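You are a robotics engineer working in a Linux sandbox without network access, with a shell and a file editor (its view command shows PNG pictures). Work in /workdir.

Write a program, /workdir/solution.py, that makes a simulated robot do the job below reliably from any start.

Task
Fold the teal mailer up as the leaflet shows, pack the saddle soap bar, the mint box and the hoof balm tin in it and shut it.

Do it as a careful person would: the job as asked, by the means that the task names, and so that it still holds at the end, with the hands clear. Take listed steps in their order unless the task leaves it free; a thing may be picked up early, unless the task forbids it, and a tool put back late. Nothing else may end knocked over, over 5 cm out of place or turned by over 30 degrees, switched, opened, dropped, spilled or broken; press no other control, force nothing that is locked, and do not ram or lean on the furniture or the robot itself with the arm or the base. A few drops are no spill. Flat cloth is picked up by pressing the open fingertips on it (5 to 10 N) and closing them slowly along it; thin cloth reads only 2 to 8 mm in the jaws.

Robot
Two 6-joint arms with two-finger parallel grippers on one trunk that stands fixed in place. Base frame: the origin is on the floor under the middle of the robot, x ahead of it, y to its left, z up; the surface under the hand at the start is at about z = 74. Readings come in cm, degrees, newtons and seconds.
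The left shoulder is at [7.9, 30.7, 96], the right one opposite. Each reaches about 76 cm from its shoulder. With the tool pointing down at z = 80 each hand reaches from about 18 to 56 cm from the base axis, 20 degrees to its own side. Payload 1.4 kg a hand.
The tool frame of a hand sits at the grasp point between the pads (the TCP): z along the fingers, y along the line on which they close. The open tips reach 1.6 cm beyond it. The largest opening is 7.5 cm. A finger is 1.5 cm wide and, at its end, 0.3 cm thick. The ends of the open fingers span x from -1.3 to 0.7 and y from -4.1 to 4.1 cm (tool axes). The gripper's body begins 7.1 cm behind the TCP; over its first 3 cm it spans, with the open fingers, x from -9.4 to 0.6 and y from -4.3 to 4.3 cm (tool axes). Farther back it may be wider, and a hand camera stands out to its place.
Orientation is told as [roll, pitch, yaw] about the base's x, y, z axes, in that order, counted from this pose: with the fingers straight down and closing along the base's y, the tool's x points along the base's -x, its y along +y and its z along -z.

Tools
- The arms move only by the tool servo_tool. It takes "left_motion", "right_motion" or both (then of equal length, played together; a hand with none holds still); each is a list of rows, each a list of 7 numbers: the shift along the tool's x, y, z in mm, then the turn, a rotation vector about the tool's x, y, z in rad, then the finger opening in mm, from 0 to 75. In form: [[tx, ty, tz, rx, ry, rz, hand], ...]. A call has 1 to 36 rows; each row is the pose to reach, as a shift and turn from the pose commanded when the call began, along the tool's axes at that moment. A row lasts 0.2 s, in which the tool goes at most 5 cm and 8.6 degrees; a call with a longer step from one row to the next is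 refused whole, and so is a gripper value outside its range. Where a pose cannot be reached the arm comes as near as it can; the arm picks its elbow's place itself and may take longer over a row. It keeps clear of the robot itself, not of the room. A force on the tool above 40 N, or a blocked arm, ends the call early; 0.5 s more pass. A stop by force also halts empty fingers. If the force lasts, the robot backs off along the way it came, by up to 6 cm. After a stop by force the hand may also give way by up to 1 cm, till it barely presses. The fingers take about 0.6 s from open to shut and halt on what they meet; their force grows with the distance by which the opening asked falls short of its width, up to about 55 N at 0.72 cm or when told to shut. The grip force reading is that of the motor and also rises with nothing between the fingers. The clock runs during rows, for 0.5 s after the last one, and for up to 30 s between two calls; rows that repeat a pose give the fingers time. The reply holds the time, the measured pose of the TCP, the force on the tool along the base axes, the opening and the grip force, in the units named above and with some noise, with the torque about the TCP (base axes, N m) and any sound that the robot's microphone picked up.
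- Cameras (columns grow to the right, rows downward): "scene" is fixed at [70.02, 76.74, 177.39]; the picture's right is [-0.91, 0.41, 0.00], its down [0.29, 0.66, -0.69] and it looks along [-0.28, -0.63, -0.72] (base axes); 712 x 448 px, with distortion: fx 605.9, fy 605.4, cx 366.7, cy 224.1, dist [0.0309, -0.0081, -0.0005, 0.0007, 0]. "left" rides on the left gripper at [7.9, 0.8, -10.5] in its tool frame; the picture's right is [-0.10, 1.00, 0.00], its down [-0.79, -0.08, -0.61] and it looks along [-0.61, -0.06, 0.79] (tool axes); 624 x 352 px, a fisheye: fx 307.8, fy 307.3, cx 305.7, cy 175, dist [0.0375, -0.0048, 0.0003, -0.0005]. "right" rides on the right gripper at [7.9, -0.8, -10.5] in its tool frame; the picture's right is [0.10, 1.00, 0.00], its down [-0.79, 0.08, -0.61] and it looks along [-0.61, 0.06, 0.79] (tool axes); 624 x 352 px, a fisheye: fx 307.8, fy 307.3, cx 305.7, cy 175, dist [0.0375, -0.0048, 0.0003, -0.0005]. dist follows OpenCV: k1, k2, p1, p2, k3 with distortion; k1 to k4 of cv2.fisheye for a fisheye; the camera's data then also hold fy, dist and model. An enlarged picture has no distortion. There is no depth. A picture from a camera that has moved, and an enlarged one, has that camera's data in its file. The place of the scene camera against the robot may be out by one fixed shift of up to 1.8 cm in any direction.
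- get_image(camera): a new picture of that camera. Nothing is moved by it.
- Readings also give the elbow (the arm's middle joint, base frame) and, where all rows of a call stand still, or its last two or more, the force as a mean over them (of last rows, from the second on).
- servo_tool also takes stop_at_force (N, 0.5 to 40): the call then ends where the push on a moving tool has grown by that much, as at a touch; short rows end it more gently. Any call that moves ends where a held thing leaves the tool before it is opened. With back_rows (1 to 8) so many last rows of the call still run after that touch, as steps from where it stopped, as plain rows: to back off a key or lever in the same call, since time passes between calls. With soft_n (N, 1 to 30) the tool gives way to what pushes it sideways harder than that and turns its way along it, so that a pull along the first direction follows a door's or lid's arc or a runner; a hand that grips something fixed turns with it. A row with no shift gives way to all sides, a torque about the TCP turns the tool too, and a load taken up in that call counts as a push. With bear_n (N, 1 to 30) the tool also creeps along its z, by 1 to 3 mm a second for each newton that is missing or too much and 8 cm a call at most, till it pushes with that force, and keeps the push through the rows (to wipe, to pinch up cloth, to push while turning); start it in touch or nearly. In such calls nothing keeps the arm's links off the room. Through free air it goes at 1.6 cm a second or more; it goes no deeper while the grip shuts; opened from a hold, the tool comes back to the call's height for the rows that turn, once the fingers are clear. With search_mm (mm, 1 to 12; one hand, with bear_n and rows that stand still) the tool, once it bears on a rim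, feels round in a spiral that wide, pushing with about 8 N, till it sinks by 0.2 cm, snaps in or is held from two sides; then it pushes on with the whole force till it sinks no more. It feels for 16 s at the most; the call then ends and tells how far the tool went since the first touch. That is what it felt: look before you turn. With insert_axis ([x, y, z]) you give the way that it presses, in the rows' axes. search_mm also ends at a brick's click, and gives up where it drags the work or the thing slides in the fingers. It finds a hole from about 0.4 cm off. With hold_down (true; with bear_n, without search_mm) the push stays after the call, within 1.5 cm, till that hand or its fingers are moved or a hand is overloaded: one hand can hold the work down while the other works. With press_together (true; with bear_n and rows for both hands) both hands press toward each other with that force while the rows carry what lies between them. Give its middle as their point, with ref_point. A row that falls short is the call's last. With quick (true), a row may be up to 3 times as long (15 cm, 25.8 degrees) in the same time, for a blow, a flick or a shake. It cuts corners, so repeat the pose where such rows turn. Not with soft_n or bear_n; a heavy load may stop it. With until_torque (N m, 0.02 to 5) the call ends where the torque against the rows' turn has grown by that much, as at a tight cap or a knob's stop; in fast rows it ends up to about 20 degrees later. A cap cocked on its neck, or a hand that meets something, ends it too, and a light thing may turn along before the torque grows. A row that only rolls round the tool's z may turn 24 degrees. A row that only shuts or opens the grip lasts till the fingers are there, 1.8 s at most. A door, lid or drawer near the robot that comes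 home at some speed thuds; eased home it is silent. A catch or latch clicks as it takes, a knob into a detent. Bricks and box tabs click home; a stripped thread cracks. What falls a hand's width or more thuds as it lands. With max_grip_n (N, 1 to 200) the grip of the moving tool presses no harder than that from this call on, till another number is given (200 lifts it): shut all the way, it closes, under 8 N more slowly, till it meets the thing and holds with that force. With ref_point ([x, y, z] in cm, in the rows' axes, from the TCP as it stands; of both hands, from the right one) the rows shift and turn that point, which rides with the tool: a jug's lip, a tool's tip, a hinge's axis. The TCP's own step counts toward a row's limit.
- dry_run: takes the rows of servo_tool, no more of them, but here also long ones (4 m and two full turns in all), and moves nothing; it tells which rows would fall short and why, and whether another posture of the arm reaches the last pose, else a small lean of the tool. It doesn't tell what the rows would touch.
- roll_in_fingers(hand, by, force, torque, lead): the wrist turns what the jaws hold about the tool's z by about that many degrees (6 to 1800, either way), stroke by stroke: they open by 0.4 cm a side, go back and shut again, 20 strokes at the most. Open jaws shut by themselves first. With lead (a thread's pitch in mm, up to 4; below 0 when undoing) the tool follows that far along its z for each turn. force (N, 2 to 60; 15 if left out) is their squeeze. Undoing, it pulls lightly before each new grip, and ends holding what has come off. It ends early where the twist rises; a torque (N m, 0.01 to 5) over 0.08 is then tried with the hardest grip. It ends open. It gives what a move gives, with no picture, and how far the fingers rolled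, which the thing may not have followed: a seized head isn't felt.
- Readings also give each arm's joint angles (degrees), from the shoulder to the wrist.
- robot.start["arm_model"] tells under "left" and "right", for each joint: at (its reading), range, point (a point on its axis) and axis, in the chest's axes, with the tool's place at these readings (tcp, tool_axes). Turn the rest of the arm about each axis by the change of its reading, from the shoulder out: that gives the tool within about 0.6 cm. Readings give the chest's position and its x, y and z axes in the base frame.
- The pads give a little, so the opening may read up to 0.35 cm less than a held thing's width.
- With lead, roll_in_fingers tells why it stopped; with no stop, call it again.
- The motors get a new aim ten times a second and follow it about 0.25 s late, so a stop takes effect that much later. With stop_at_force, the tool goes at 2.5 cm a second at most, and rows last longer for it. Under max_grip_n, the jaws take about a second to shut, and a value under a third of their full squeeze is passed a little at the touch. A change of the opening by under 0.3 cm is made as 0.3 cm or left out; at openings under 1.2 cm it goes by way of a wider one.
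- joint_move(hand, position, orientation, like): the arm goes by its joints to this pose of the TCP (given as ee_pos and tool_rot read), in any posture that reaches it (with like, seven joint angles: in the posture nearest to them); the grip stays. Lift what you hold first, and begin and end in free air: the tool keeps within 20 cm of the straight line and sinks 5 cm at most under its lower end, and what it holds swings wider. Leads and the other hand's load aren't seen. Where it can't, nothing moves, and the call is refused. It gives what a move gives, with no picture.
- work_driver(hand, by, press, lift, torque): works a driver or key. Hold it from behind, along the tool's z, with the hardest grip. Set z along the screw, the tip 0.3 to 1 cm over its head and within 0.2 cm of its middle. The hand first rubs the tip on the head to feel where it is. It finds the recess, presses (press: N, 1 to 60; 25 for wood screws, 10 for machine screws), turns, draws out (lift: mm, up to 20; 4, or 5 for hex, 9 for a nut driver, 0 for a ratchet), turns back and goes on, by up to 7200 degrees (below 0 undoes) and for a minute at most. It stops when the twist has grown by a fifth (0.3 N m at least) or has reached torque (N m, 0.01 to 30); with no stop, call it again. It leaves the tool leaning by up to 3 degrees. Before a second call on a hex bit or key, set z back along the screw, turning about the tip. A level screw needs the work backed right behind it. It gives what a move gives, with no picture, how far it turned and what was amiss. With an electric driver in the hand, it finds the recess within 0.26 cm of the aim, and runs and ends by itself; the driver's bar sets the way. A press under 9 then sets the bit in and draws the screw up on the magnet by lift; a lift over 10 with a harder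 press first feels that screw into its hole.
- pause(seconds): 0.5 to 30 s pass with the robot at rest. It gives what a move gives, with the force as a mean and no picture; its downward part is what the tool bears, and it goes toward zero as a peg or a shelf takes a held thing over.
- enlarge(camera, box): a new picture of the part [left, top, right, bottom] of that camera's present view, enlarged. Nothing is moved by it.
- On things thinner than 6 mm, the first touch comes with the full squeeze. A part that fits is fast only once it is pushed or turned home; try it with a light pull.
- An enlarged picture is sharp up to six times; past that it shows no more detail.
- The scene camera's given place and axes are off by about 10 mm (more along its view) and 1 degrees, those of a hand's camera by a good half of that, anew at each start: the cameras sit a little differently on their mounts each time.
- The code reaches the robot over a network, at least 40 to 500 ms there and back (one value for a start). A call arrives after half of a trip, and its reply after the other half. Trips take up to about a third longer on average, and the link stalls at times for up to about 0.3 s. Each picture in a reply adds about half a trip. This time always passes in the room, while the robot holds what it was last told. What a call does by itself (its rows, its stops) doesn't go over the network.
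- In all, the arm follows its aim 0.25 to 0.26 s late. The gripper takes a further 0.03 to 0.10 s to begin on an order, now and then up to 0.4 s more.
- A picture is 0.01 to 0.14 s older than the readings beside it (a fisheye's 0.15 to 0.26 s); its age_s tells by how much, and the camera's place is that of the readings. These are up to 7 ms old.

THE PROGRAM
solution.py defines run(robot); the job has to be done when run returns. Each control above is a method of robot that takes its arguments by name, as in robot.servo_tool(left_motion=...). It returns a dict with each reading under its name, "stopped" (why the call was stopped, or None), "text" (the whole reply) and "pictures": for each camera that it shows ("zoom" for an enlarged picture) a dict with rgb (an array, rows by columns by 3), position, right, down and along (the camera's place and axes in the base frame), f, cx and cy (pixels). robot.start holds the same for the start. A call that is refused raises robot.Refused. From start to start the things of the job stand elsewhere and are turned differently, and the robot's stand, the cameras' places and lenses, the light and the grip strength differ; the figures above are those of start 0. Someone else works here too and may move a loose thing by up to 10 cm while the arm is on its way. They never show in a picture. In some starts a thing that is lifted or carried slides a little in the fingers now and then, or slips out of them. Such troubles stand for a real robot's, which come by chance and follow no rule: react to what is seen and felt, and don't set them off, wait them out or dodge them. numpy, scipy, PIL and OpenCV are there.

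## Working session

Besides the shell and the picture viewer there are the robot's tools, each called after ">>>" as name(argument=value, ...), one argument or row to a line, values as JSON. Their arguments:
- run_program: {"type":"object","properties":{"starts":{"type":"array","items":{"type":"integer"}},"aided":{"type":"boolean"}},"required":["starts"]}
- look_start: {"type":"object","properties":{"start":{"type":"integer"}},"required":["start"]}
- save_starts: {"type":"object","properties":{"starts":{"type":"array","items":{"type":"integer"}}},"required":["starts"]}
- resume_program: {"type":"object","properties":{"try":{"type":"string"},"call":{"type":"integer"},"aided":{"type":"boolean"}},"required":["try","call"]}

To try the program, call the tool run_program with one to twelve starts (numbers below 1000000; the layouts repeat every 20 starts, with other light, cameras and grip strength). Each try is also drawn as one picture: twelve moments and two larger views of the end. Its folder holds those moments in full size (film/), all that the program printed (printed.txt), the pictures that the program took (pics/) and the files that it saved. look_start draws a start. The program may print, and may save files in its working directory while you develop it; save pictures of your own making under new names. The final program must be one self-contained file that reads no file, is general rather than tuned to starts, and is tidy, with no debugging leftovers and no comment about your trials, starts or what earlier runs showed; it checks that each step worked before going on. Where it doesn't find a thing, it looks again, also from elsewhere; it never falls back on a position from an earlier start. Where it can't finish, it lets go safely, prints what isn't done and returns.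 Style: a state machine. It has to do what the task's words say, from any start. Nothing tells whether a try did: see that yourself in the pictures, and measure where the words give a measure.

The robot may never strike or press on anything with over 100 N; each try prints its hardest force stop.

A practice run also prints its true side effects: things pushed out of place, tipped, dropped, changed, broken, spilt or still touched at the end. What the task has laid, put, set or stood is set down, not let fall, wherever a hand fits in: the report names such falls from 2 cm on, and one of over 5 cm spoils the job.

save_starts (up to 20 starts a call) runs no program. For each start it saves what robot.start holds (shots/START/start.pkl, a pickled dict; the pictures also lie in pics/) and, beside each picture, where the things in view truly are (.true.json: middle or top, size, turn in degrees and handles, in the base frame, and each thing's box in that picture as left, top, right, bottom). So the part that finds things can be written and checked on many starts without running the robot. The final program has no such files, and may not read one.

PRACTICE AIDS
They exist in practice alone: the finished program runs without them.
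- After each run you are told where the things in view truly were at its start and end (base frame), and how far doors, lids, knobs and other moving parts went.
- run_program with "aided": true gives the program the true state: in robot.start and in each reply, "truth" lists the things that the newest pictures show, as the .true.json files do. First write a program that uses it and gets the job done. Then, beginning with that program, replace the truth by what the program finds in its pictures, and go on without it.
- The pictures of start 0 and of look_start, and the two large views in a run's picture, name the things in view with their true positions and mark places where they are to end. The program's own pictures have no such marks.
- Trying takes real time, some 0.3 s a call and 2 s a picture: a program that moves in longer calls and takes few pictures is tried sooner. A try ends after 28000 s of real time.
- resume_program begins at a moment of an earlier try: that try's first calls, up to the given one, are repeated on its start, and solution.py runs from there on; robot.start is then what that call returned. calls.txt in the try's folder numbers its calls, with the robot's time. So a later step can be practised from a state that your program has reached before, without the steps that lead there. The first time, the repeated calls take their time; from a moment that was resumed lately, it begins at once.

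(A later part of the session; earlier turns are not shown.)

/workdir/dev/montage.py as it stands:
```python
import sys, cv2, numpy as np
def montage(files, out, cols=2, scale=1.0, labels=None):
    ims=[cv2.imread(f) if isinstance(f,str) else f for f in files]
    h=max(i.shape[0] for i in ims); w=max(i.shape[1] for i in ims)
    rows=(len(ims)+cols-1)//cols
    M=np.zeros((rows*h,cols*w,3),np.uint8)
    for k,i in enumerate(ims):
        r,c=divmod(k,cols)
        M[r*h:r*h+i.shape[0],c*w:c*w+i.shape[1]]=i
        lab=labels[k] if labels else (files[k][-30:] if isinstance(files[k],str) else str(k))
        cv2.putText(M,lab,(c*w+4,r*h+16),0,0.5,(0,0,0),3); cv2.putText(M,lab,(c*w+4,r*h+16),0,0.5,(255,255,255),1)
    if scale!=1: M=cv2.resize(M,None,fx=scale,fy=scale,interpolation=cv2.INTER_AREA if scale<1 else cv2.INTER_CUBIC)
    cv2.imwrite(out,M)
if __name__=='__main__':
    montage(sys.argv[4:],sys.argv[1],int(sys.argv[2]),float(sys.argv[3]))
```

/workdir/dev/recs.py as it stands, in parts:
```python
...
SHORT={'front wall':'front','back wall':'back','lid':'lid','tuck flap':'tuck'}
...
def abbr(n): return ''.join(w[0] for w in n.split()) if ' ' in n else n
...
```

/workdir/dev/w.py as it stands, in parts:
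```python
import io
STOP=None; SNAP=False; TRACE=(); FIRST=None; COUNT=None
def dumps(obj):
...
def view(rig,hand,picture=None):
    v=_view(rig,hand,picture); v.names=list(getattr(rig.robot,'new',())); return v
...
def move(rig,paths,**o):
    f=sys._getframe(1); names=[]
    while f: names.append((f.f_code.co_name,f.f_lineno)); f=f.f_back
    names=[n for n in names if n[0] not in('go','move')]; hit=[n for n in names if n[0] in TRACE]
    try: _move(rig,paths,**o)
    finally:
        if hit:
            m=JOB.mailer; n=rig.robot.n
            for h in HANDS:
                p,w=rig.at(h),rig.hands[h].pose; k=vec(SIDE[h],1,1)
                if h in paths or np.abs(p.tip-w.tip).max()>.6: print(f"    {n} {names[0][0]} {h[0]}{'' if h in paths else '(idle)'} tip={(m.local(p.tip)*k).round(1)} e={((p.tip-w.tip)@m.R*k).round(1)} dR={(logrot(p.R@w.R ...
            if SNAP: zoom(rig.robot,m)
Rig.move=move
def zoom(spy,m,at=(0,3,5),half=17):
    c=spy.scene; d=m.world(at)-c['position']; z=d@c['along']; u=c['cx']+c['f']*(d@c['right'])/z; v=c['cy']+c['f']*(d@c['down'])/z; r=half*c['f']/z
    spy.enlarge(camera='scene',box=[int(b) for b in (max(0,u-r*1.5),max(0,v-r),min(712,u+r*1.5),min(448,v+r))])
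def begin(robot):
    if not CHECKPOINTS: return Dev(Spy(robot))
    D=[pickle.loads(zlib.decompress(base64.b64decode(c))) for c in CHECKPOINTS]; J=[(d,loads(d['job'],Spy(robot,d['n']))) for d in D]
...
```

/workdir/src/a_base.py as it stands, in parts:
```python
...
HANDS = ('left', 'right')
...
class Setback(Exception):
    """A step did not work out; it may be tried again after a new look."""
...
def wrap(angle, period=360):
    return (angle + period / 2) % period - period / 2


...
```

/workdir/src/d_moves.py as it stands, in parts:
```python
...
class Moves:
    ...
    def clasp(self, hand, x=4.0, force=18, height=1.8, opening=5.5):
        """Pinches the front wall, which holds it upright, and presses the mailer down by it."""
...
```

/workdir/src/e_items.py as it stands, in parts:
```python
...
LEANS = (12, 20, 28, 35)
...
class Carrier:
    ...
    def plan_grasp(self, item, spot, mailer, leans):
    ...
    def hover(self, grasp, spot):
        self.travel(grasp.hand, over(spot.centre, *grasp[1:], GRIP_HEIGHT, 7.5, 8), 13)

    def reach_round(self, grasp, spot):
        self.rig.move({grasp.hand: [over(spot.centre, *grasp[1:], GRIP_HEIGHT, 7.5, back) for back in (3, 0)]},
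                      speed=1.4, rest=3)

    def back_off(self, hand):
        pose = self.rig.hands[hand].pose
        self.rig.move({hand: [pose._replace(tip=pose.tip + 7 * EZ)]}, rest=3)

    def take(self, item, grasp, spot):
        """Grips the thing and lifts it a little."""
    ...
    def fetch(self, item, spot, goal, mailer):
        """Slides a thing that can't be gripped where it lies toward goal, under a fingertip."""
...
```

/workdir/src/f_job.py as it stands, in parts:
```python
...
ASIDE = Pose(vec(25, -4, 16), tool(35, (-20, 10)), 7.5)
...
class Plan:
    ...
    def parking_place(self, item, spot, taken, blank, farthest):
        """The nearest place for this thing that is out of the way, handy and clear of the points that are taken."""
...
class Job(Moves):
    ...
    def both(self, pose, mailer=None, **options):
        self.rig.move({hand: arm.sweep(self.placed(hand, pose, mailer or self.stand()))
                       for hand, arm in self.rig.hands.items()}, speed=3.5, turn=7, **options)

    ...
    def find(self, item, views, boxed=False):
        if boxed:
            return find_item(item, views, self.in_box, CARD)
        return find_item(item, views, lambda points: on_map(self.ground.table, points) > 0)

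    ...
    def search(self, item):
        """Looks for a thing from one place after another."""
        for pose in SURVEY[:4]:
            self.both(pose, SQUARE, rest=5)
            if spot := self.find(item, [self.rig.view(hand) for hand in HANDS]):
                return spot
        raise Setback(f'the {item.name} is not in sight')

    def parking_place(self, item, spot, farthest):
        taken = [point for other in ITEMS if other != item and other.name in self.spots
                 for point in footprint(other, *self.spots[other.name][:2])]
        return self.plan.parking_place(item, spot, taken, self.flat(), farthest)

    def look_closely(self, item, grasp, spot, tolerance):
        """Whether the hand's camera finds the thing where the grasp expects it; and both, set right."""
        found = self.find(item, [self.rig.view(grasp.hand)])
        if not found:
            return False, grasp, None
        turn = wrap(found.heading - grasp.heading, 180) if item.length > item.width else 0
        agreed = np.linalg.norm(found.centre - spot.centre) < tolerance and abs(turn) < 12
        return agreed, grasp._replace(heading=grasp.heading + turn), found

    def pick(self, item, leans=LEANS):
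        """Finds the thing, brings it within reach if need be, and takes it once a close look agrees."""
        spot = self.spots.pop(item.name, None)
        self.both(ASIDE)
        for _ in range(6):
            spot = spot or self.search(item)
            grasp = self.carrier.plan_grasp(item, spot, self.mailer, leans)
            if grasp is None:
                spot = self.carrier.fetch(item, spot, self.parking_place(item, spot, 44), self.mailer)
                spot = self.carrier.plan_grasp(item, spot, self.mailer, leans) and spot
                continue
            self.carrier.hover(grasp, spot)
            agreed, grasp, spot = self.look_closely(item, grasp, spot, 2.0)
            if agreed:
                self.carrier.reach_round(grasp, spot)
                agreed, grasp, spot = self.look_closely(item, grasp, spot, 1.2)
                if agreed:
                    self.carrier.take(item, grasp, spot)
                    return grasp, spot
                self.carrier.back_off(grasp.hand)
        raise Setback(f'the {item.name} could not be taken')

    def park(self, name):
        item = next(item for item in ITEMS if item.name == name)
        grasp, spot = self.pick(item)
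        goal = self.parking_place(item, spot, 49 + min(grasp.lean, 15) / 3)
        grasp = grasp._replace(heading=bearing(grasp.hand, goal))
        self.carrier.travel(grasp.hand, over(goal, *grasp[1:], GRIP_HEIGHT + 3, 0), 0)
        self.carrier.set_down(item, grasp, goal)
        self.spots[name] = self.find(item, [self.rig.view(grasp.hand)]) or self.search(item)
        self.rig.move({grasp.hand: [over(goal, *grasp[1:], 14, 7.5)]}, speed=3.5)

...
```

View /workdir/view/a.png

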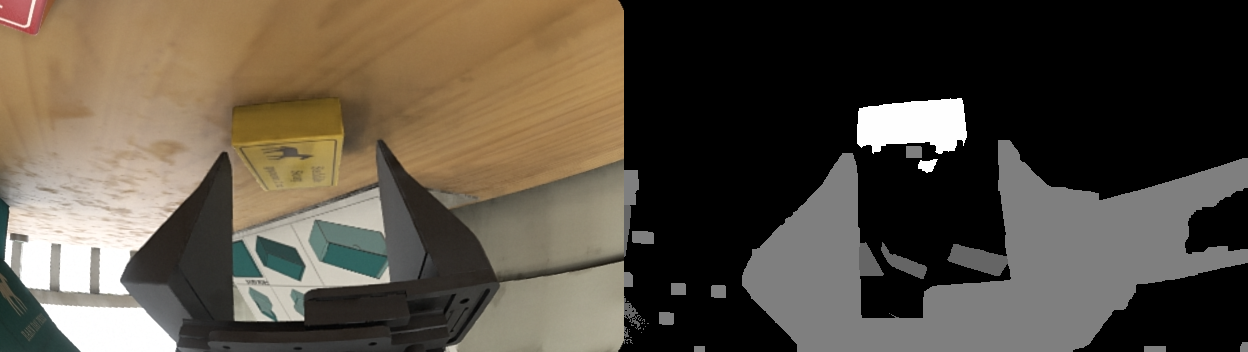

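```bash
cd /workdir && export OMP_NUM_THREADS=1 && cat dev/hooks.py && cat dev/build.py && cat dev/last.sh
```

```text
# ================================================================ development hooks
import sys, pickle, base64, time, traceback, zlib
np.set_printoptions(precision=2, suppress=True, linewidth=170)
SHORT={'front wall':'front','back wall':'back','lid':'lid','tuck flap':'tuck'}
for _h in HANDS:
    SHORT.update({f'{_h} front ear':f'{_h} front ear',f'{_h} back ear':f'{_h} back ear',f'{_h} lid wing':f'{_h} wing',f'{_h} outer wall':f'{_h} outer',f'{_h} wall top':f'{_h} top',f'{_h} inner wall':f'{_h} inner'})
def abbr(n): return ''.join(w[0] for w in n.split()) if ' ' in n else n
class Spy:
    """Counts calls and keeps the newest truth."""
    def __init__(s,robot,n=0):
        s.robot=robot; s.n=n; s.start=robot.start; s.Refused=robot.Refused; s.truth={}; s.take(robot.start); s.time=robot.start.get('time',0); s.scene=robot.start['pictures'].get('scene')
    def take(s,r):
        s.new={t['name']:t for t in r.get('truth',[]) or []}; s.truth.update(s.new); s.time=r.get('time',getattr(s,'__dict__').get('time',0))
    def __getattr__(s,name):
        def call(**kw):
            r=getattr(s.robot,name)(**kw); s.n+=1
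            if r.get('pictures'): s.take(r)
            s.time=r.get('time',s.time)
            extra=[l for l in r['text'].splitlines() if any(w in l.lower() for w in ('sound','click','heard','thud','short','could not','left the'))]
            if r.get('stopped') or extra: print('   !',s.n,r.get('stopped'),[e[:200] for e in extra])
            return r
        return call
    def mailer(s):
        m=s.truth['teal mailer']; v={'x':m['centre'][0],'y':m['centre'][1],'yaw':m['yaw']}
        v.update({SHORT[n[12:]]:t['now'] for n,t in s.truth.items() if n[12:] in SHORT and 'now' in t})
        return Mailer(v)
    def snap(s,tag='',at=(0,3,4),half=17):
        c=s.scene; d=s.mailer().world(at)-c['position']; z=d@c['along']; u=c['cx']+c['f']*(d@c['right'])/z; v=c['cy']+c['f']*(d@c['down'])/z; r=half*c['f']/z
        s.enlarge(camera='scene',box=[int(b) for b in (max(0,u-r*1.5),max(0,v-r),min(712,u+r*1.5),min(448,v+r))])
        m=s.mailer(); seen={SHORT.get(n[12:]) for n in s.new}
        print(f"#{s.n} t{s.time:.0f} {tag} M({m['x']},{m['y']},{m['yaw']:.0f}) tilt{s.truth['teal mailer'].get('tilt')}",' '.join(f"{abbr(k)}{'=' if k in seen else '~'}{m[k]:.0f}" for k in NAMES[1:] if abs(m[k])>0.6),'?',','.join(abbr(k) for k in ('front','back','lid','tuck') if k not in seen))
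        return m
def save(name,rig,**more):
    spy=rig.robot; rig.robot=None; reply=rig.reply; rig.reply={k:v for k,v in reply.items() if k!='pictures'}
    scene={k:v for k,v in spy.scene.items() if k!='rgb'}
    open(f'ck_{name}.pkl','wb').write(pickle.dumps(dict(n=spy.n,hands={h:a.__dict__|{'pose':tuple(a.pose),'aim':tuple(a.aim)[:2]} for h,a in rig.hands.items()},reply=rig.reply,sounds=rig.sounds,scene=scene,truth=spy.truth,more=more)))
    rig.robot=spy; rig.reply=reply; print('saved',name,'call',spy.n)
def restore(robot):
    d=pickle.loads(zlib.decompress(base64.b64decode(CHECKPOINT))); rig=Rig.__new__(Rig); rig.robot=Spy(robot,d['n']); rig.robot.scene=d['scene']; rig.robot.truth=d['truth']
    rig.reply=d['reply']; rig.sounds=d['sounds']; rig.hands={}
    for h,a in d['hands'].items():
        rig.hands[h]=Hand.__new__(Hand); rig.hands[h].__dict__.update(a); rig.hands[h].pose=Pose(*a['pose']); rig.hands[h].aim=Pose(*a['aim'],a['pose'][2]); rig.adrift=False
    return rig,d['more']
def report(rig,m,hand,tag=''):
    p=rig.at(hand); w=rig.hands[hand].pose
    print(f"  {tag} {hand[0]} tip={m.local(p.tip)} e={(p.tip-w.tip)@m.R} dR={(logrot(p.R@w.R.T)@m.R).round(0)} g={p.gap}")
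def keep_view(rig,hand,tag):
    v=rig.view(hand); m=rig.robot.mailer()
    pickle.dump(dict(hand=hand,picture=dict(rgb=v.rgb,f=v.focal[0],fy=v.focal[1],cx=v.centre[0],cy=v.centre[1],dist=v.lens[:-1][::-1]),q=v.q,lead=v.lead,pose=(v.eye,v.axes),truth=m.values),open(f'view_{rig.robot.n:03d}_{tag}.pkl','wb'))
    return v
def logged(body):
    def run(robot):
        out=sys.stdout; sys.stdout=open('log.txt','w',buffering=1)
        try: body(robot)
        except Exception: print(traceback.format_exc()[-900:])
        finally: sys.stdout=out
    return run
"""build.py [experiment.py[,more.py] [checkpoint.pkl ...]] -> solution.py (no argument: the final program)"""
import sys,glob,base64,zlib,pickle
s=''.join(open(f).read() for f in sorted(glob.glob('/workdir/src/*.py')))
if len(sys.argv)>1:
    s+=open('/workdir/dev/hooks.py').read()
    B=[open(f,'rb').read() for f in sys.argv[2:]]; s+=f"CHECKPOINTS={[base64.b64encode(zlib.compress(b)) for b in B]!r}\n"
    s+=''.join(open(f).read() for f in sys.argv[1].split(','))
open('/workdir/solution.py','w').write(s); compile(s,'solution.py','exec')
#!/bin/bash
# last.sh [cols scale]: the newest run's log and a montage of its zooms
d=$(ls -d /workdir/runs/* | tail -1); echo $d; cat $d/log.txt
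n=$(grep -c '^#' $d/log.txt); python3 /workdir/dev/montage.py /workdir/view/a.png ${1:-3} ${2:-0.62} $(ls $d/pics/*_zoom.png | tail -${3:-$n})
```

```bash
cd /workdir && export OMP_NUM_THREADS=1 && python3 - <<'E'
import re
p='src/f_job.py'; s=open(p).read()
old=s[s.index("    def look_closely"):s.index("    def park(self")]
new='''    def look_closely(self, item, grasp, spot, tolerance):
        """Whether the hand's camera finds the thing where the grasp expects it; and both, set right."""
        found = self.find(item, [self.rig.view(grasp.hand)])
        if not found:
            return False, grasp, None
        turn = wrap(found.heading - grasp.heading, 180) if item.length > item.width else 0
        agreed = np.linalg.norm(found.centre - spot.centre) < tolerance and abs(turn) < 12
        return agreed, grasp._replace(heading=grasp.heading + turn), found

    def pick(self, item, leans=LEANS):
        """Finds the thing, brings it within reach if need be, and takes it once a close look agrees."""
        spot = self.spots.pop(item.name, None)
        self.both(ASIDE)
        for _ in range(6):
            spot = spot or self.search(item)
            grasp = self.carrier.plan_grasp(item, spot, self.mailer, leans)
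            if grasp is None:
                spot = self.carrier.fetch(item, spot, self.parking_place(item, spot, 44), self.mailer)
                spot = self.carrier.plan_grasp(item, spot, self.mailer, leans) and spot
                continue
            self.carrier.hover(grasp, spot)
            agreed, grasp, spot = self.look_closely(item, grasp, spot, 2.0)
            if not agreed:
                continue
            self.carrier.reach_round(grasp, spot)
            agreed, grasp, nearer = self.look_closely(item, grasp, spot, 1.2)
            spot = nearer or spot
            if agreed or not nearer:        # from so low down the sheen may hide its colour; the grip will tell
                self.carrier.take(item, grasp, spot)
                return grasp, spot
            self.carrier.back_off(grasp.hand)
        raise Setback(f'the {item.name} could not be taken')

'''
s=s.replace(old,new); open(p,'w').write(s)
p='dev/w.py'; s=open(p).read()
s=s.replace("            if SNAP: zoom(rig.robot,m)\n","""            if SNAP:
                new={}
                if SNAP is True or 'z' in SNAP: zoom(rig.robot,m,*ZOOM); new.update(rig.robot.new)
                for h in HANDS:
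                    if SNAP is not True and h[0] in SNAP: rig.robot.get_image(camera=h); new.update(rig.robot.new)
                t=new.get('teal mailer'); print('       ',t and f"M({t['centre'][0]},{t['centre'][1]},{t['centre'][2]},{t['yaw']:.0f})",' '.join(f"{abbr(SHORT[n[12:]])}={t['now']:.0f}" for n,t in new.items() if SHORT.get(n[12:]) in WATCH))
""").replace("STOP=None;","ZOOM=(); WATCH=('lid','tuck','left wing','right wing'); STOP=None;")
open(p,'w').write(s)
E
cat > dev/o.py <<'E'
TRACE=('clasp_lid','fold_tuck'); SNAP='zlr'; ZOOM=((0,3,12),13)
def FIRST(job):
    global COUNT
    COUNT=1 if job.packed else 4
E
python3 dev/build.py dev/w.py,dev/o.py runs/083_start2/ck_323.pkl runs/083_start7/ck_222.pkl
```

```text
(no output)
```

>>> resume_program(
  try="083_start2",
  call=323,
  aided=true,
)

```text
start 2: the program ran to its end; ended at 885 s after 64 calls; force stops 0; side effects: none; picture: runs/084_start2/film.png
truly, at the start (base frame, cm): teal mailer middle [34.2, 9.2, 74.1], turned -88.0 degrees; saddle soap bar middle [41.1, 51.0, 74.9], turned 147.0 degrees; teal mailer inside top [34.6, 9.2, 74.3], turned -88.0 degrees; mint box middle [48.9, 35.1, 74.8], turned 125.0 degrees; hoof balm tin middle [42.7, -18.8, 74.9], turned -44.0 degrees; teal mailer right front ear middle [26.5, -2.4, 74.1], turned to -0.0 degrees (shut 90.0, open 0.0); teal mailer right outer wall middle [34.7, -3.3, 74.1], turned to -0.0 degrees (shut 90.0, open 0.0); teal mailer front wall middle [26.0, 8.8, 74.1], turned to 0.0 degrees (shut 90.0, open 0.0); teal mailer right wall top middle [34.8, -6.8, 74.1], turned to -0.0 degrees (shut 90.0, open 0.0); teal mailer left inner wall middle [33.5, 28.5, 74.1], turned to -0.0 degrees (shut 90.0, open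 0.0); teal mailer left wall top middle [33.6, 25.1, 74.1], turned to -0.0 degrees (shut 90.0, open 0.0); teal mailer right inner wall middle [35.0, -10.2, 74.1], turned to -0.0 degrees (shut 90.0, open 0.0); teal mailer left outer wall middle [33.8, 21.6, 74.1], turned to -0.0 degrees (shut 90.0, open 0.0); teal mailer left front ear middle [25.7, 20.1, 74.1], turned to -0.0 degrees (shut 90.0, open 0.0); teal mailer right back ear middle [42.8, -1.8, 74.1], turned to 0.0 degrees (shut 90.0, open 0.0); teal mailer left back ear middle [42.0, 20.7, 74.1], turned to 0.0 degrees (shut 90.0, open 0.0)
truly, at the end (base frame, cm): teal mailer middle [39.6, -0.8, 74.1], turned -91.0 degrees; saddle soap bar middle [40.2, 4.1, 75.2], turned 180.0 degrees; teal mailer inside top [40.0, -0.8, 74.3], turned -91.0 degrees; mint box middle [40.8, -0.2, 75.1], turned 180.0 degrees; hoof balm tin middle [39.4, -4.7, 75.2], turned 31.0 degrees; teal mailer right lid wing middle [45.0, -11.4, 85.4], turned to 7.8 degrees (shut 90.0, open 0.0); teal mailer left lid wing middle [43.4, 7.3, 85.7], turned to 91.6 degrees (shut 90.0, open 0.0); teal mailer right wall top middle [39.5, -9.8, 80.5], turned to 80.6 degrees (shut 90.0, open 0.0); teal mailer left wall top middle [39.8, 8.2, 80.5], turned to 80.0 degrees (shut 90.0, open 0.0); teal mailer right front ear middle [36.6, -9.7, 77.2], turned to 89.5 degrees (shut 90.0, open 0.0); teal mailer right outer wall middle [39.5, -10.1, 77.3], turned to 89.6 degrees (shut 90.0, open 0.0); teal mailer right inner wall middle [39.5, -9.4, 77.5], turned to 98.6 degrees (shut 90.0, open 0.0); teal mailer left outer wall middle [39.8, 8.6, 77.3], turned to 89.6 degrees (shut 90.0, open 0.0); teal mailer left inner wall middle [39.8, 7.9,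 77.5], turned to 99.2 degrees (shut 90.0, open 0.0); teal mailer tuck flap middle [45.0, -0.9, 92.8], turned to 35.0 degrees (shut 90.0, open 0.0); teal mailer right back ear middle [42.4, -9.8, 77.2], turned to 89.5 degrees (shut 90.0, open 0.0)
truly, parts that move: teal mailer right front ear turns from 90 (shut) to 0 (open) degrees: -0 at the start, -48.1 to 167.6 on the way, 89.5 at the end; teal mailer right outer wall turns from 90 (shut) to 0 (open) degrees: -0 at the start, -0.1 to 90.6 on the way, 89.6 at the end; teal mailer front wall turns from 90 (shut) to 0 (open) degrees: 0 at the start, 0 to 152.1 on the way, 89.7 at the end; teal mailer right wall top turns from 90 (shut) to 0 (open) degrees: -0 at the start, -0 to 99.2 on the way, 80.6 at the end; teal mailer left inner wall turns from 90 (shut) to 0 (open) degrees: -0 at the start, -0 to 104.1 on the way, 99.2 at the end; teal mailer left wall top turns from 90 (shut) to 0 (open) degrees: -0 at the start, -0 to 99.3 on the way, 80 at the end; teal mailer right inner wall turns from 90 (shut) to 0 (open) degrees: -0 at the start, -0 to 105.4 on the way, 98.6 at the end; teal mailer left outer wall turns from 90 (shut) to 0 (open) degrees: -0 at the start, -0 to 90.6 on the way, 89.6 at the end
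```

```bash
cd /workdir && cat runs/084_start2/log.txt; ls runs/084_start2/pics | tr '\n' ' '
```

```text
323 t795 tuck
    329 clasp_lid r tip=[15.9  9.8 13.8] e=[ 0.2  0.1 -0.1] dR=[-1. -1. -1.] g=7.50
        M(39.0,-0.4,74.1,-90) rw=11
    333 clasp_lid r tip=[6.6 8.6 9.4] e=[ 0.  -0.4 -0.5] dR=[-1. -0.  0.] g=7.50
        M(39.0,-0.4,74.1,-90) rw=11 lid=-48 tuck=0
    337 clasp_lid r tip=[ 6.8  6.2 11.6] e=[0.2 0.2 0. ] dR=[ 1. -0. -0.] g=2.48
        M(39.0,-0.4,74.2,-90) rw=11 lid=-17
    341 shut r tip=[ 6.8  6.2 11.6] e=[0.2 0.2 0. ] dR=[ 0. -0. -0.] g=0.22
        M(39.0,-0.4,74.1,-90) rw=3 lid=-10
    345 clasp_lid r tip=[ 6.9  3.4 11.3] e=[ 0.3 -0.1 -0. ] dR=[-1.  0. -1.] g=0.22
        M(38.9,-0.5,74.1,-90) rw=2 lid=16
    349 clasp_lid r tip=[ 6.8  6.3 11.6] e=[0.2 0.2 0.1] dR=[ 0. -0. -1.] g=0.22
        M(38.9,-0.5,74.1,-90) rw=3 lid=-9 tuck=-10
    355 fold_tuck l tip=[-0.1  9.5 23. ] e=[-0.1 -0.2 -0.1] dR=[-0.  0.  0.] g=0.00
        M(38.9,-0.4,74.1,-90) rw=2 tuck=-10 lid=-9 lw=1
    359 fold_tuck l tip=[-0.2 10.  20.8] e=[-0.2  0.3  0.7] dR=[ 2.  0. -0.] g=0.00
        M(38.9,-0.4,74.1,-90) rw=2 tuck=-10 lid=-9 lw=1
    364 fold_tuck l tip=[ 1.2  1.3 12.3] e=[ 1.4 -1.1 -2. ] dR=[-3.  3.  0.] g=0.00
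        M(38.3,-0.3,74.2,-89) rw=3 lid=-9 tuck=41 lw=1
    369 fold_tuck l tip=[-0.1  3.8 22.6] e=[-0.1  0.4  0. ] dR=[ 1. -0.  0.] g=0.00
        M(38.4,-0.3,74.1,-89) rw=2 tuck=35 lid=-9 lw=1
  saw a0.78 M(40.4,-1.0,-91) front=89 back=90 lid=-9 tuck=36 lfe=90 lbe=90 lw=92 lo=90 lt=90 li=90 rfe=90 rbe=90 rw=8 ro=90 rt=90 ri=90 | [ 0.15 -0.1   0.36] lt+10 li-9 rt+9 ri-9
374_right.json 374_right.png 381_zoom.json 381_zoom.png 382_left.json 382_left.png 383_right.json 383_right.png 385_zoom.json 385_zoom.png 386_left.json 386_left.png 387_right.json 387_right.png 389_zoom.json 389_zoom.png 390_left.json 390_left.png 391_right.json 391_right.png 393_zoom.json 393_zoom.png 394_left.json 394_left.png 395_right.json 395_right.png 397_zoom.json 397_zoom.png 398_left.json 398_left.png 399_right.json 399_right.png 401_zoom.json 401_zoom.png 402_left.json 402_left.png 403_right.json 403_right.png 407_zoom.json 407_zoom.png 408_left.json 408_left.png 409_right.json 409_right.png 411_zoom.json 411_zoom.png 412_left.json 412_left.png 413_right.json 413_right.png 417_zoom.json 417_zoom.png 418_left.json 418_left.png 419_right.json 419_right.png 422_zoom.json 422_zoom.png 423_left.json 423_left.png 424_right.json 424_right.png 439_left.json 439_left.png 440_right.json 440_right.png 
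```

```bash
cd /workdir/runs/084_start2/pics && python3 /workdir/dev/montage.py /workdir/view/a.png 3 0.8 407_zoom.png 408_left.png 409_right.png 411_zoom.png 412_left.png 413_right.png 417_zoom.png 418_left.png 419_right.png; grep -n "fold_tuck" ../../082_start7/log.txt; grep -n "clasp_lid" ../../082_start7/log.txt
```

```text
3:    300 clasp_lid r tip=[16.   9.5 13.9] e=[ 0.3 -0.1 -0.1] dR=[-1. -1. -1.] g=7.47
4:    301 clasp_lid r tip=[ 6.6  8.4 10. ] e=[-0.  -0.5 -0.1] dR=[-0. -0.  0.] g=7.47
5:    302 clasp_lid r tip=[ 6.8  6.4 11.7] e=[0.2 0.3 0.1] dR=[ 1. -0. -0.] g=2.46
7:    304 clasp_lid r tip=[ 6.8  3.3 11.5] e=[ 0.2 -0.3  0.1] dR=[-2.  1. -1.] g=0.24
8:    305 clasp_lid r tip=[ 6.8  6.1 11.7] e=[0.2 0.  0.2] dR=[ 0.  0. -1.] g=0.24
```

View /workdir/view/a.png

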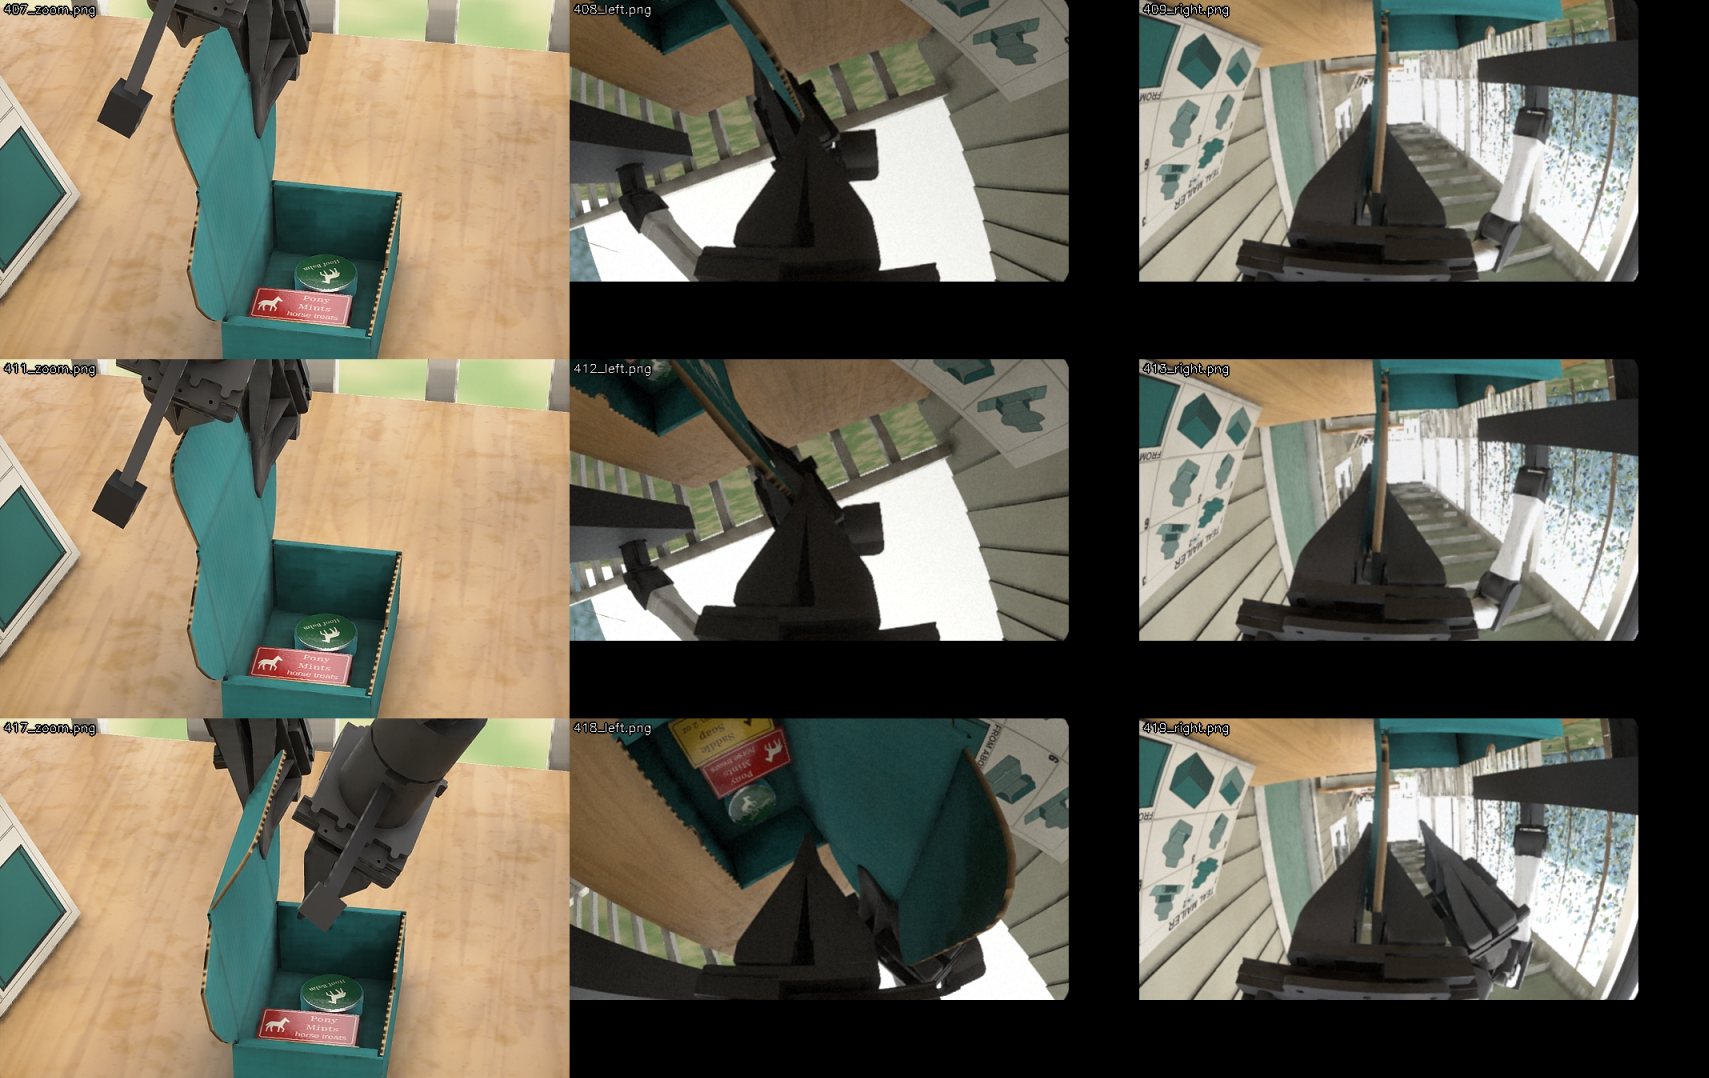

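```bash
cd /workdir
cat dev/col.py; cat dev/dry2.py; cat dev/alldry.sh; sed -n 1,110p src/b_model.py
```

```text
exec(open('/workdir/dev/starts.py').read())
def inside(v,item,t,shrink=.6):
    g=np.stack(np.meshgrid(np.linspace(-.5,.5,9)*item.length*shrink,np.linspace(-.5,.5,7)*item.width*shrink,[0]),-1).reshape(-1,3)
    P=vec(*t['centre'][:2],t['centre'][2]+item.height/2)+g@rot(EZ,t['yaw']).T
    px=v.project(P)[None]; ok=sample(v.hidden,px,1)[0]<.5
    return sample(v.rgb.astype(np.float32),px,0)[0][ok]
def lc(c): c=np.log(np.asarray(c,float)+4); return np.stack([c[...,0]-c[...,1],c[...,1]-c[...,2],c[...,1]],-1)
for s in range(20):
    V,m,T=start_set(s)
    for v in V:
        w=v.rgb[(v.wood()>.5)&(v.hidden<.5)]; W=np.median(w,0); L=lc(w); line=f'{s:2d}{v.hand[0]} wood {W.astype(int)} {lc(W)[:2]} sd{L.std(0)[:2]}'
        for it in ITEMS:
            if it.name in T:
                c=inside(v,it,T[it.name])
                if len(c)>15: line+=f' {it.colour[0]} {np.median(c,0).astype(int)}{np.median(lc(c),0)-lc(W)}'
        if len(line)>55: print(line)
"""dry2.py layout: runs the job on an ideal robot and reports reach and clearances."""
import sys,glob,json,pickle
exec(open('/workdir/dev/top.py').read().split("if __name__")[0])
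def truth(s):
    T={}
    for f in glob.glob(f'/workdir/shots/{s}/pics/*.true.json'):
        d=json.load(open(f)); T.update({t['name']:t for t in (d if isinstance(d,list) else d.get('things',d))})
    return T
VERBOSE='-v' in sys.argv
class DryRig(Rig):
    t=0; job=None
    def play(rig,steps,**o):
        W={}; n=len(next(iter(steps.values()))); rig.t+=n*.2+.9
        def low(k,v,i,what):
            if k not in W or v<W[k][0]: W[k]=(v,i,what)
        f=sys._getframe(1)
        while f.f_code.co_name in ('move','go','play','both','travel','run'): f=f.f_back
        m=rig.job.mailer; tree=m and card_tree(m)
        for i in range(n):
            A={h:cloud(a.side,inverse(a.side,*(a.aim_at(steps[h][i]) if h in steps else a.aim)[:2])[0],a.pose.gap) for h,a in rig.hands.items()}
            if i%2 and i<n-1: continue
            C={}
            for h,a in rig.hands.items():
                q,mg=a.joints(a.pose); C[h]=c=cloud(a.side,q,a.pose.gap)
                if h not in steps: continue
                low('reach',mg,i,f'{h[0]} {q.round(0)}'); k=c[:,4]>0; z=c[k,2]-c[k,3]-TABLE; low('table',z.min(),i,h[0]+PART[int(c[k,4][z.argmin()])])
                low('platform',min(room(c),room(A[h])),i,h[0])
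                if tree and (f.f_code.co_name in Job.__dict__ or f.f_code.co_name in Carrier.__dict__ or f.f_code.co_name!=rig.last or f.f_code.co_name in('hold','clasp','unclasp','let_go','drag')):
                    k=c[:,4]>(0 if f.f_code.co_name not in Job.__dict__ else -1); d,j=tree[0].query(c[k,:3]); d=d-c[k,3]-CARD/2; low('card',d.min(),i,f'{h[0]}{PART[int(c[k,4][d.argmin()])]}/{NAMES[tree[1][j[d.argmin()]]]}')
            for key,a,b in (('hands',C['left'],C['right']),('aims',A['left'],A['right'])):
                low(key,apart(a,b),i,'')
        for h in steps: rig.hands[h].aim=rig.hands[h].aim_at(steps[h][-1])
        rig.last=f.f_code.co_name
        lim={'reach':5,'table':.25,'platform':.8,'hands':2.5,'aims':2,'card':.5}
        bad=[f'{k} {v:.1f}@{i}/{n} {w}' for k,(v,i,w) in W.items() if v<lim[k]]
        if bad: print(f'   {f.f_code.co_name}:{f.f_lineno}','; '.join(bad))
    def wait(rig,s=.5): rig.t+=s
    def at(rig,h): return rig.hands[h].pose._replace(gap=rig.job.width if rig.laden else .25)
    def view(rig,h,p=None): rig.t+=.5
class DryJob(Job):
    def survey(j):
        for pose in SURVEY: j.both(pose,SQUARE,rest=5)
        j.mailer=j.blank; j.plan=Plan(j.ground); j.lead=j.plan.lead; j.spots=dict(j.true); print([p.origin[:2].tolist()+[p['yaw']] for p in (j.plan.first,j.plan.work)],j.lead)
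    def fit_arms(j,b,v): return b
    def measure(j,v): return j.mailer
    def pick(j,item,*a): j.width=item.width; return super().pick(item,*a)
    def find(j,item,v,boxed=False): return j.true[item.name]
    def lock_side(j,h,*a): super().lock_side(h,*a); return True
    def attempt(j,state): print(f't{j.rig.t:.0f}',*state); super().attempt(state)
_set,_fetch=Carrier.set_down,Carrier.fetch
def set_down(c,item,g,centre,*a): _set(c,item,g,centre,*a); c.rig.job.true[item.name]=Spot(centre,g.heading,1); print('   set',centre[:2],g)
def fetch(c,item,spot,goal,m): r=c.rig.job.true[item.name]=_fetch(c,item,spot,goal,m); print('   fetched',spot.centre[:2],r.centre[:2]); return r
Carrier.set_down,Carrier.fetch=set_down,fetch
def ground_for(edge,foot,turn=0):
    g=Ground.__new__(Ground); u=MAP_POINTS@vec(cosd(turn),sind(turn),0); v=MAP_POINTS@vec(-sind(turn),cosd(turn),0); g.table=depth_inside((u>edge)&(u<foot+20*(np.abs(v)>22))&(np.abs(v)<(66 if turn else 54))); g.room=foot-u; return g
EDGE={0:(10.6,57.9,-44),7:(25,73,0),13:(26,74,0),1:(10,57,0),3:(10,58,0),16:(10,57,0),10:(20,68,0),6:(22,69,0),17:(25,73,0),15:(22,70,0),9:(22,70,0),12:(22,70,0)}
if __name__=='__main__':
    s=int(sys.argv[1]); st=pickle.load(open(f'/workdir/shots/{s}/start.pkl','rb')); T=truth(s)
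    class R: start=st; Refused=KeyError
    j=DryJob(R); j.rig.__class__=DryRig; j.rig.job=j; j.rig.last=''; m=T['teal mailer']; j.blank=M(*m['centre'][:2],m['yaw']); j.plan=None; j.ground=ground_for(*EDGE.get(s,(14,62,0)))
    j.true={i.name:Spot(vec(*T[i.name]['centre'][:2],TABLE),T[i.name]['yaw'],1) for i in ITEMS}
    if '-i' in sys.argv:
        for n in 'calibrate crease back_wall front_wall ears side tuck wing close'.split():
            def quiet(j,*a,f=getattr(Job,n)):
                p=DryRig.play; DryRig.play=lambda r,steps,**o:[setattr(r.hands[h],'aim',r.hands[h].aim_at(ps[-1])) for h,ps in steps.items()]; f(j,*a); DryRig.play=p
            setattr(DryJob,n,quiet)
        DryJob.attempt=Job.attempt
    j.run(); print('time',round(j.rig.t))
for s in "$@"; do echo -n "$s: "; python3 /workdir/dev/dry2.py $s -i | grep -v -E '^   (shut|clasp|unclasp|tilt|set_down):[0-9]+ card' | sed -E 's/np.float64\(([-0-9]+)[.0-9]*\)/\1/; s/Grasp\(hand=//; s/heading=//' | grep -v -E "set \[3[678]\.[59] " | tr '\n' '|' | tr -s ' ' | cut -c1-420; echo; done
# ---------------------------------------------------------------- the mailer

CARD = 0.27
HALF_WIDTH, HALF_DEPTH, HEIGHT = 9.33, 5.15, 6.3
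EAR_HINGE, EAR_END = 8.99, 13.58
WING_HINGE, WING_END = 8.21, 13.5
FRONT_END, LID_HINGE, TUCK_HINGE, TUCK_END = 11.39, 11.44, 21.48, 27.12
TOP_HINGE, INNER_HINGE, INNER_END = 15.63, 16.3, 22.23
LID_LENGTH = TUCK_HINGE - LID_HINGE

Panel = namedtuple('Panel', 'parent pivot axis outline')


def mailer_panels():
    """The blank's panels, parents first, with their outlines as they lie flat."""
    panels = {}

    def add(name, parent, pivot, axis, outline):
        panels[name] = Panel(parent, vec(*pivot, CARD / 2), vec(*axis, 0), np.array(outline, float))

    def both(half):
        return half + [(-x, y) for x, y in half[::-1]]

    add('base', None, (0, 0), (1, 0), both([(HALF_WIDTH, -HALF_DEPTH), (HALF_WIDTH, HALF_DEPTH)]))
    add('front', 'base', (0, -HALF_DEPTH), (-1, 0),
        both([(0.3, -10.34), (0.8, -10.6), (1.12, -FRONT_END), (EAR_HINGE, -FRONT_END), (EAR_HINGE, -HALF_DEPTH)]))
    add('back', 'base', (0, HALF_DEPTH), (1, 0), both([(EAR_HINGE, HALF_DEPTH), (EAR_HINGE, LID_HINGE)]))
    add('lid', 'back', (0, LID_HINGE), (1, 0), both([(WING_HINGE, LID_HINGE), (WING_HINGE, TUCK_HINGE)]))
    add('tuck', 'lid', (0, TUCK_HINGE), (1, 0),
        both([(7.68, TUCK_HINGE), (7.68, 24.9), (7.52, 25.75), (7.0, 26.52), (6.28, 26.98), (5.5, TUCK_END)]))
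    ear = [(EAR_HINGE, 5.5), (13.2, 5.5), (EAR_END, 5.88), (EAR_END, 9.62), (11.15, 11.04), (EAR_HINGE, 11.18)]
    flaps = [
        ('front ear', 'front', EAR_HINGE, [(x, -y) for x, y in ear[::-1]]),
        ('back ear', 'back', EAR_HINGE, ear),
        ('wing', 'lid', WING_HINGE, [(WING_HINGE, 11.78), (9.43, 12.02), (10.68, 12.72), (11.78, 13.7),
                                     (12.8, 14.95), (WING_END, 16), (WING_END, 18.8), (WING_HINGE, 20.78)]),
        ('outer', 'base', HALF_WIDTH, [(HALF_WIDTH, -HALF_DEPTH), (9.8, -5.28), (TOP_HINGE, -5.28),
                                       (TOP_HINGE, 5.28), (9.8, 5.28), (HALF_WIDTH, HALF_DEPTH)]),
        ('top', '{} outer', TOP_HINGE, [(TOP_HINGE, -4.86), (INNER_HINGE, -4.83),
                                        (INNER_HINGE, 4.83), (TOP_HINGE, 4.86)]),
        ('inner', '{} top', INNER_HINGE, [(INNER_HINGE, -4.83), (INNER_END, -4.5),
                                          (INNER_END, 4.5), (INNER_HINGE, 4.83)])]
    for hand, side in SIDE.items():
        for name, parent, hinge, outline in flaps:
            add(f'{hand} {name}', parent.format(hand), (side * hinge, 0), (0, -side),
                [(side * x, y) for x, y in outline[::side]])
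    return panels


PANELS = mailer_panels()
NAMES = list(PANELS)
PLACE, CREASES = ['x', 'y', 'yaw'], NAMES[1:]
CHART_SCALE, CHART_HALF = 40, 30


def panel_chart():
    """A raster of the flat blank that holds each panel's number, and -1 beside the card."""
    chart = np.full((2 * CHART_HALF * CHART_SCALE,) * 2, -1, np.int16)
    for number, panel in reversed(list(enumerate(PANELS.values()))):
        cv2.fillPoly(chart, [np.round((panel.outline + CHART_HALF) * CHART_SCALE).astype(np.int32)], number)
    return chart


CHART = panel_chart()


def panel_at(points):
    cell = np.clip((points[..., :2] + CHART_HALF) * CHART_SCALE + 0.5, 0, len(CHART) - 1).astype(int)
    return CHART[cell[..., 1], cell[..., 0]]


def rim_samples(step=0.45):
    """Points on both faces along all panels' rims: panel number, place on the flat blank, direction."""
    rows = []
    for number, panel in enumerate(PANELS.values()):
        for a, b in zip(panel.outline, np.roll(panel.outline, -1, 0)):
            count = int(np.linalg.norm(b - a) / step)
            rows += [(number, *(a + (b - a) * (i + 0.5) / count), z, *unit(b - a), 0)
                     for i in range(count) for z in (0, CARD)]
    rows = np.array(rows)
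    rows = rows[(np.abs(rows[:, 1]) < INNER_END - 0.1) | (np.abs(rows[:, 2]) > 1.3)]      # the tabs are white
    return rows[:, 0].astype(int), rows[:, 1:4], rows[:, 4:]


RIM_PANEL, RIM_POINT, RIM_DIRECTION = rim_samples()


class Mailer:
    """The mailer's place on the table (x, y, yaw) and the angle of each crease."""

    def __init__(self, values):
        self.values = {**dict.fromkeys(CREASES, 0.0), **values}
        self.R, self.origin = rot(EZ, self['yaw']), vec(self['x'], self['y'], TABLE)
        frames = {'base': (self.R, self.origin)}
        for name, fold in zip(CREASES, rotvec([PANELS[name].axis * self[name] for name in CREASES])):
            (R, t), pivot = frames[PANELS[name].parent], PANELS[name].pivot
            frames[name] = R @ fold, t + R @ (pivot - fold @ pivot)
        self.turns, self.shifts = (np.array(part) for part in zip(*frames.values()))

    def __getitem__(self, key):
        return self.values[key]

    def but(self, changes):
        return Mailer({**self.values, **changes})

    def toward(self, goal, part=1.0):
        """The mailer as it is folded, so far on its way to the goal's place."""
        return self.but({key: self[key] + part * wrap(goal[key] - self[key]) for key in PLACE})

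    def near(self, other, distance, angle):
```

```bash
cd /workdir && export OMP_NUM_THREADS=1 && cat dev/lab.py; grep -n "def cloud" -A22 dev/*.py | head -60; grep -n "def card_tree" -A5 dev/*.py; grep -n "^def apart\|^def room\|^PART" -A3 dev/*.py | head -30
```

```text
import glob,numpy as np
from scipy.spatial import cKDTree
exec(''.join(open(f).read() for f in sorted(glob.glob('/workdir/src/*.py')))); np.set_printoptions(precision=2,suppress=True,linewidth=200)
MV=Moves(None,None)
def M(x=38,y=0,yaw=-90,**k): return Mailer({'x':x,'y':y,'yaw':yaw,**{a.replace('_',' '):b for a,b in k.items()}})
def margin(pose,m,hand='right',full=False):
    p=MV.placed(hand,pose,m); r=inverse(SIDE[hand],p.tip-p.R@TIP,p.R); return r if full else r[1]
exec(open('/workdir/dev/body.py').read())
_g=np.stack([*np.meshgrid(np.arange(-23,23,.3),np.arange(-12,28,.3))],-1).reshape(-1,2); _n=panel_at(_g); _g,_n=np.c_[_g[_n>=0],np.full((_n>=0).sum(),CARD/2)],_n[_n>=0]
def card_tree(m,skip=()):
    k=~np.isin(_n,[NAMES.index(a) for a in skip]); return cKDTree(m.place(_n[k],_g[k])),_n[k]
def room(c):
    k=c[:,4]<6; e=c[k]
    return (np.minimum(np.linalg.norm(np.maximum(np.abs(e[:,:3]-vec(0,0,80))-vec(17.3,43,5),0),axis=1),np.hypot(np.maximum(np.hypot(e[:,0]-6,np.abs(e[:,1])-30)-6.5,0),np.maximum(e[:,2]-98,0)))-e[:,3]*np.where(e[:,4]==4,1.28,1)).min()
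def body(pose,m,hand='right',fine=True):
    p=MV.placed(hand,pose,m); q,mg=inverse(SIDE[hand],p.tip-p.R@TIP,p.R); return cloud(SIDE[hand],q,pose.gap,fine),mg
def clearance(pose,m,tree,hand='right',tip=False):
    c,_=body(pose,m,hand); H=c if tip else c[c[:,4]>0]
    d,j=tree[0].query(H[:,:3]); d=d-H[:,3]-CARD/2; i=d.argmin(); z=(H[:,2]-H[:,3]-TABLE).min()
    return (round(d[i],2),PART[int(H[i,4])],NAMES[tree[1][j[i]]]) if d[i]<z else (round(z,2),'','table')
def apart(a,b):
    d,j=cKDTree(b[b[:,3]==0,:3]).query(a[:,:3]); r=(d-a[:,3]).min(); bb=b[b[:,3]>0]
    return min(r,(np.linalg.norm(a[:,None,:3]-bb[None,:,:3],axis=-1)-a[:,None,3]-bb[None,:,3]).min())
dev/body.py:20:def cloud(side,q,gap,fine=False):
dev/body.py-21-    c=forward(side,q); H=hand_cloud(gap,side,fine); P=[np.c_[c.tcp+H[:,:3]@c.R.T,H[:,3:]]]; _,sh,el,kn,wr,_=c.origins; out=-side*c.axes[4]; ax=c.axes[3]
dev/body.py-22-    P.append([(*wr,3.5,5),(*(wr+3*out),3.6,5),(*(wr+5.8*out),3.7,5),(*((wr+kn)/2+2.5*out),2.5,5),(*(wr+kn)/2,3,5),(*(kn+1.2*ax),3.5,5),(*(kn-1.2*ax),3.5,5)])
dev/body.py-23-    P.append([(*(el+(kn-el)*t),3.8,6) for t in np.linspace(.1,.9,8)])
dev/body.py-24-    return np.concatenate(P)
dev/lab.py:10:def card_tree(m,skip=()):
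dev/lab.py-11-    k=~np.isin(_n,[NAMES.index(a) for a in skip]); return cKDTree(m.place(_n[k],_g[k])),_n[k]
dev/lab.py-12-def room(c):
dev/lab.py-13-    k=c[:,4]<6; e=c[k]
dev/lab.py-14-    return (np.minimum(np.linalg.norm(np.maximum(np.abs(e[:,:3]-vec(0,0,80))-vec(17.3,43,5),0),axis=1),np.hypot(np.maximum(np.hypot(e[:,0]-6,np.abs(e[:,1])-30)-6.5,0),np.maximum(e[:,2]-98,0)))-e[:,3]*np.where(e[:,4]==4,1.28,1)).min()
dev/lab.py-15-def body(pose,m,hand='right',fine=True):
dev/body.py:2:PART=['tip','finger','body','motor','camera','wrist','arm']
dev/body.py-3-_HC={}
dev/body.py-4-def hand_cloud(gap,side,fine=False):
dev/body.py-5-    key=(round(gap,1),side,fine)
--
dev/lab.py:12:def room(c):
dev/lab.py-13-    k=c[:,4]<6; e=c[k]
dev/lab.py-14-    return (np.minimum(np.linalg.norm(np.maximum(np.abs(e[:,:3]-vec(0,0,80))-vec(17.3,43,5),0),axis=1),np.hypot(np.maximum(np.hypot(e[:,0]-6,np.abs(e[:,1])-30)-6.5,0),np.maximum(e[:,2]-98,0)))-e[:,3]*np.where(e[:,4]==4,1.28,1)).min()
dev/lab.py-15-def body(pose,m,hand='right',fine=True):
--
dev/lab.py:21:def apart(a,b):
dev/lab.py-22-    d,j=cKDTree(b[b[:,3]==0,:3]).query(a[:,:3]); r=(d-a[:,3]).min(); bb=b[b[:,3]>0]
dev/lab.py-23-    return min(r,(np.linalg.norm(a[:,None,:3]-bb[None,:,:3],axis=-1)-a[:,None,3]-bb[None,:,3]).min())
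```

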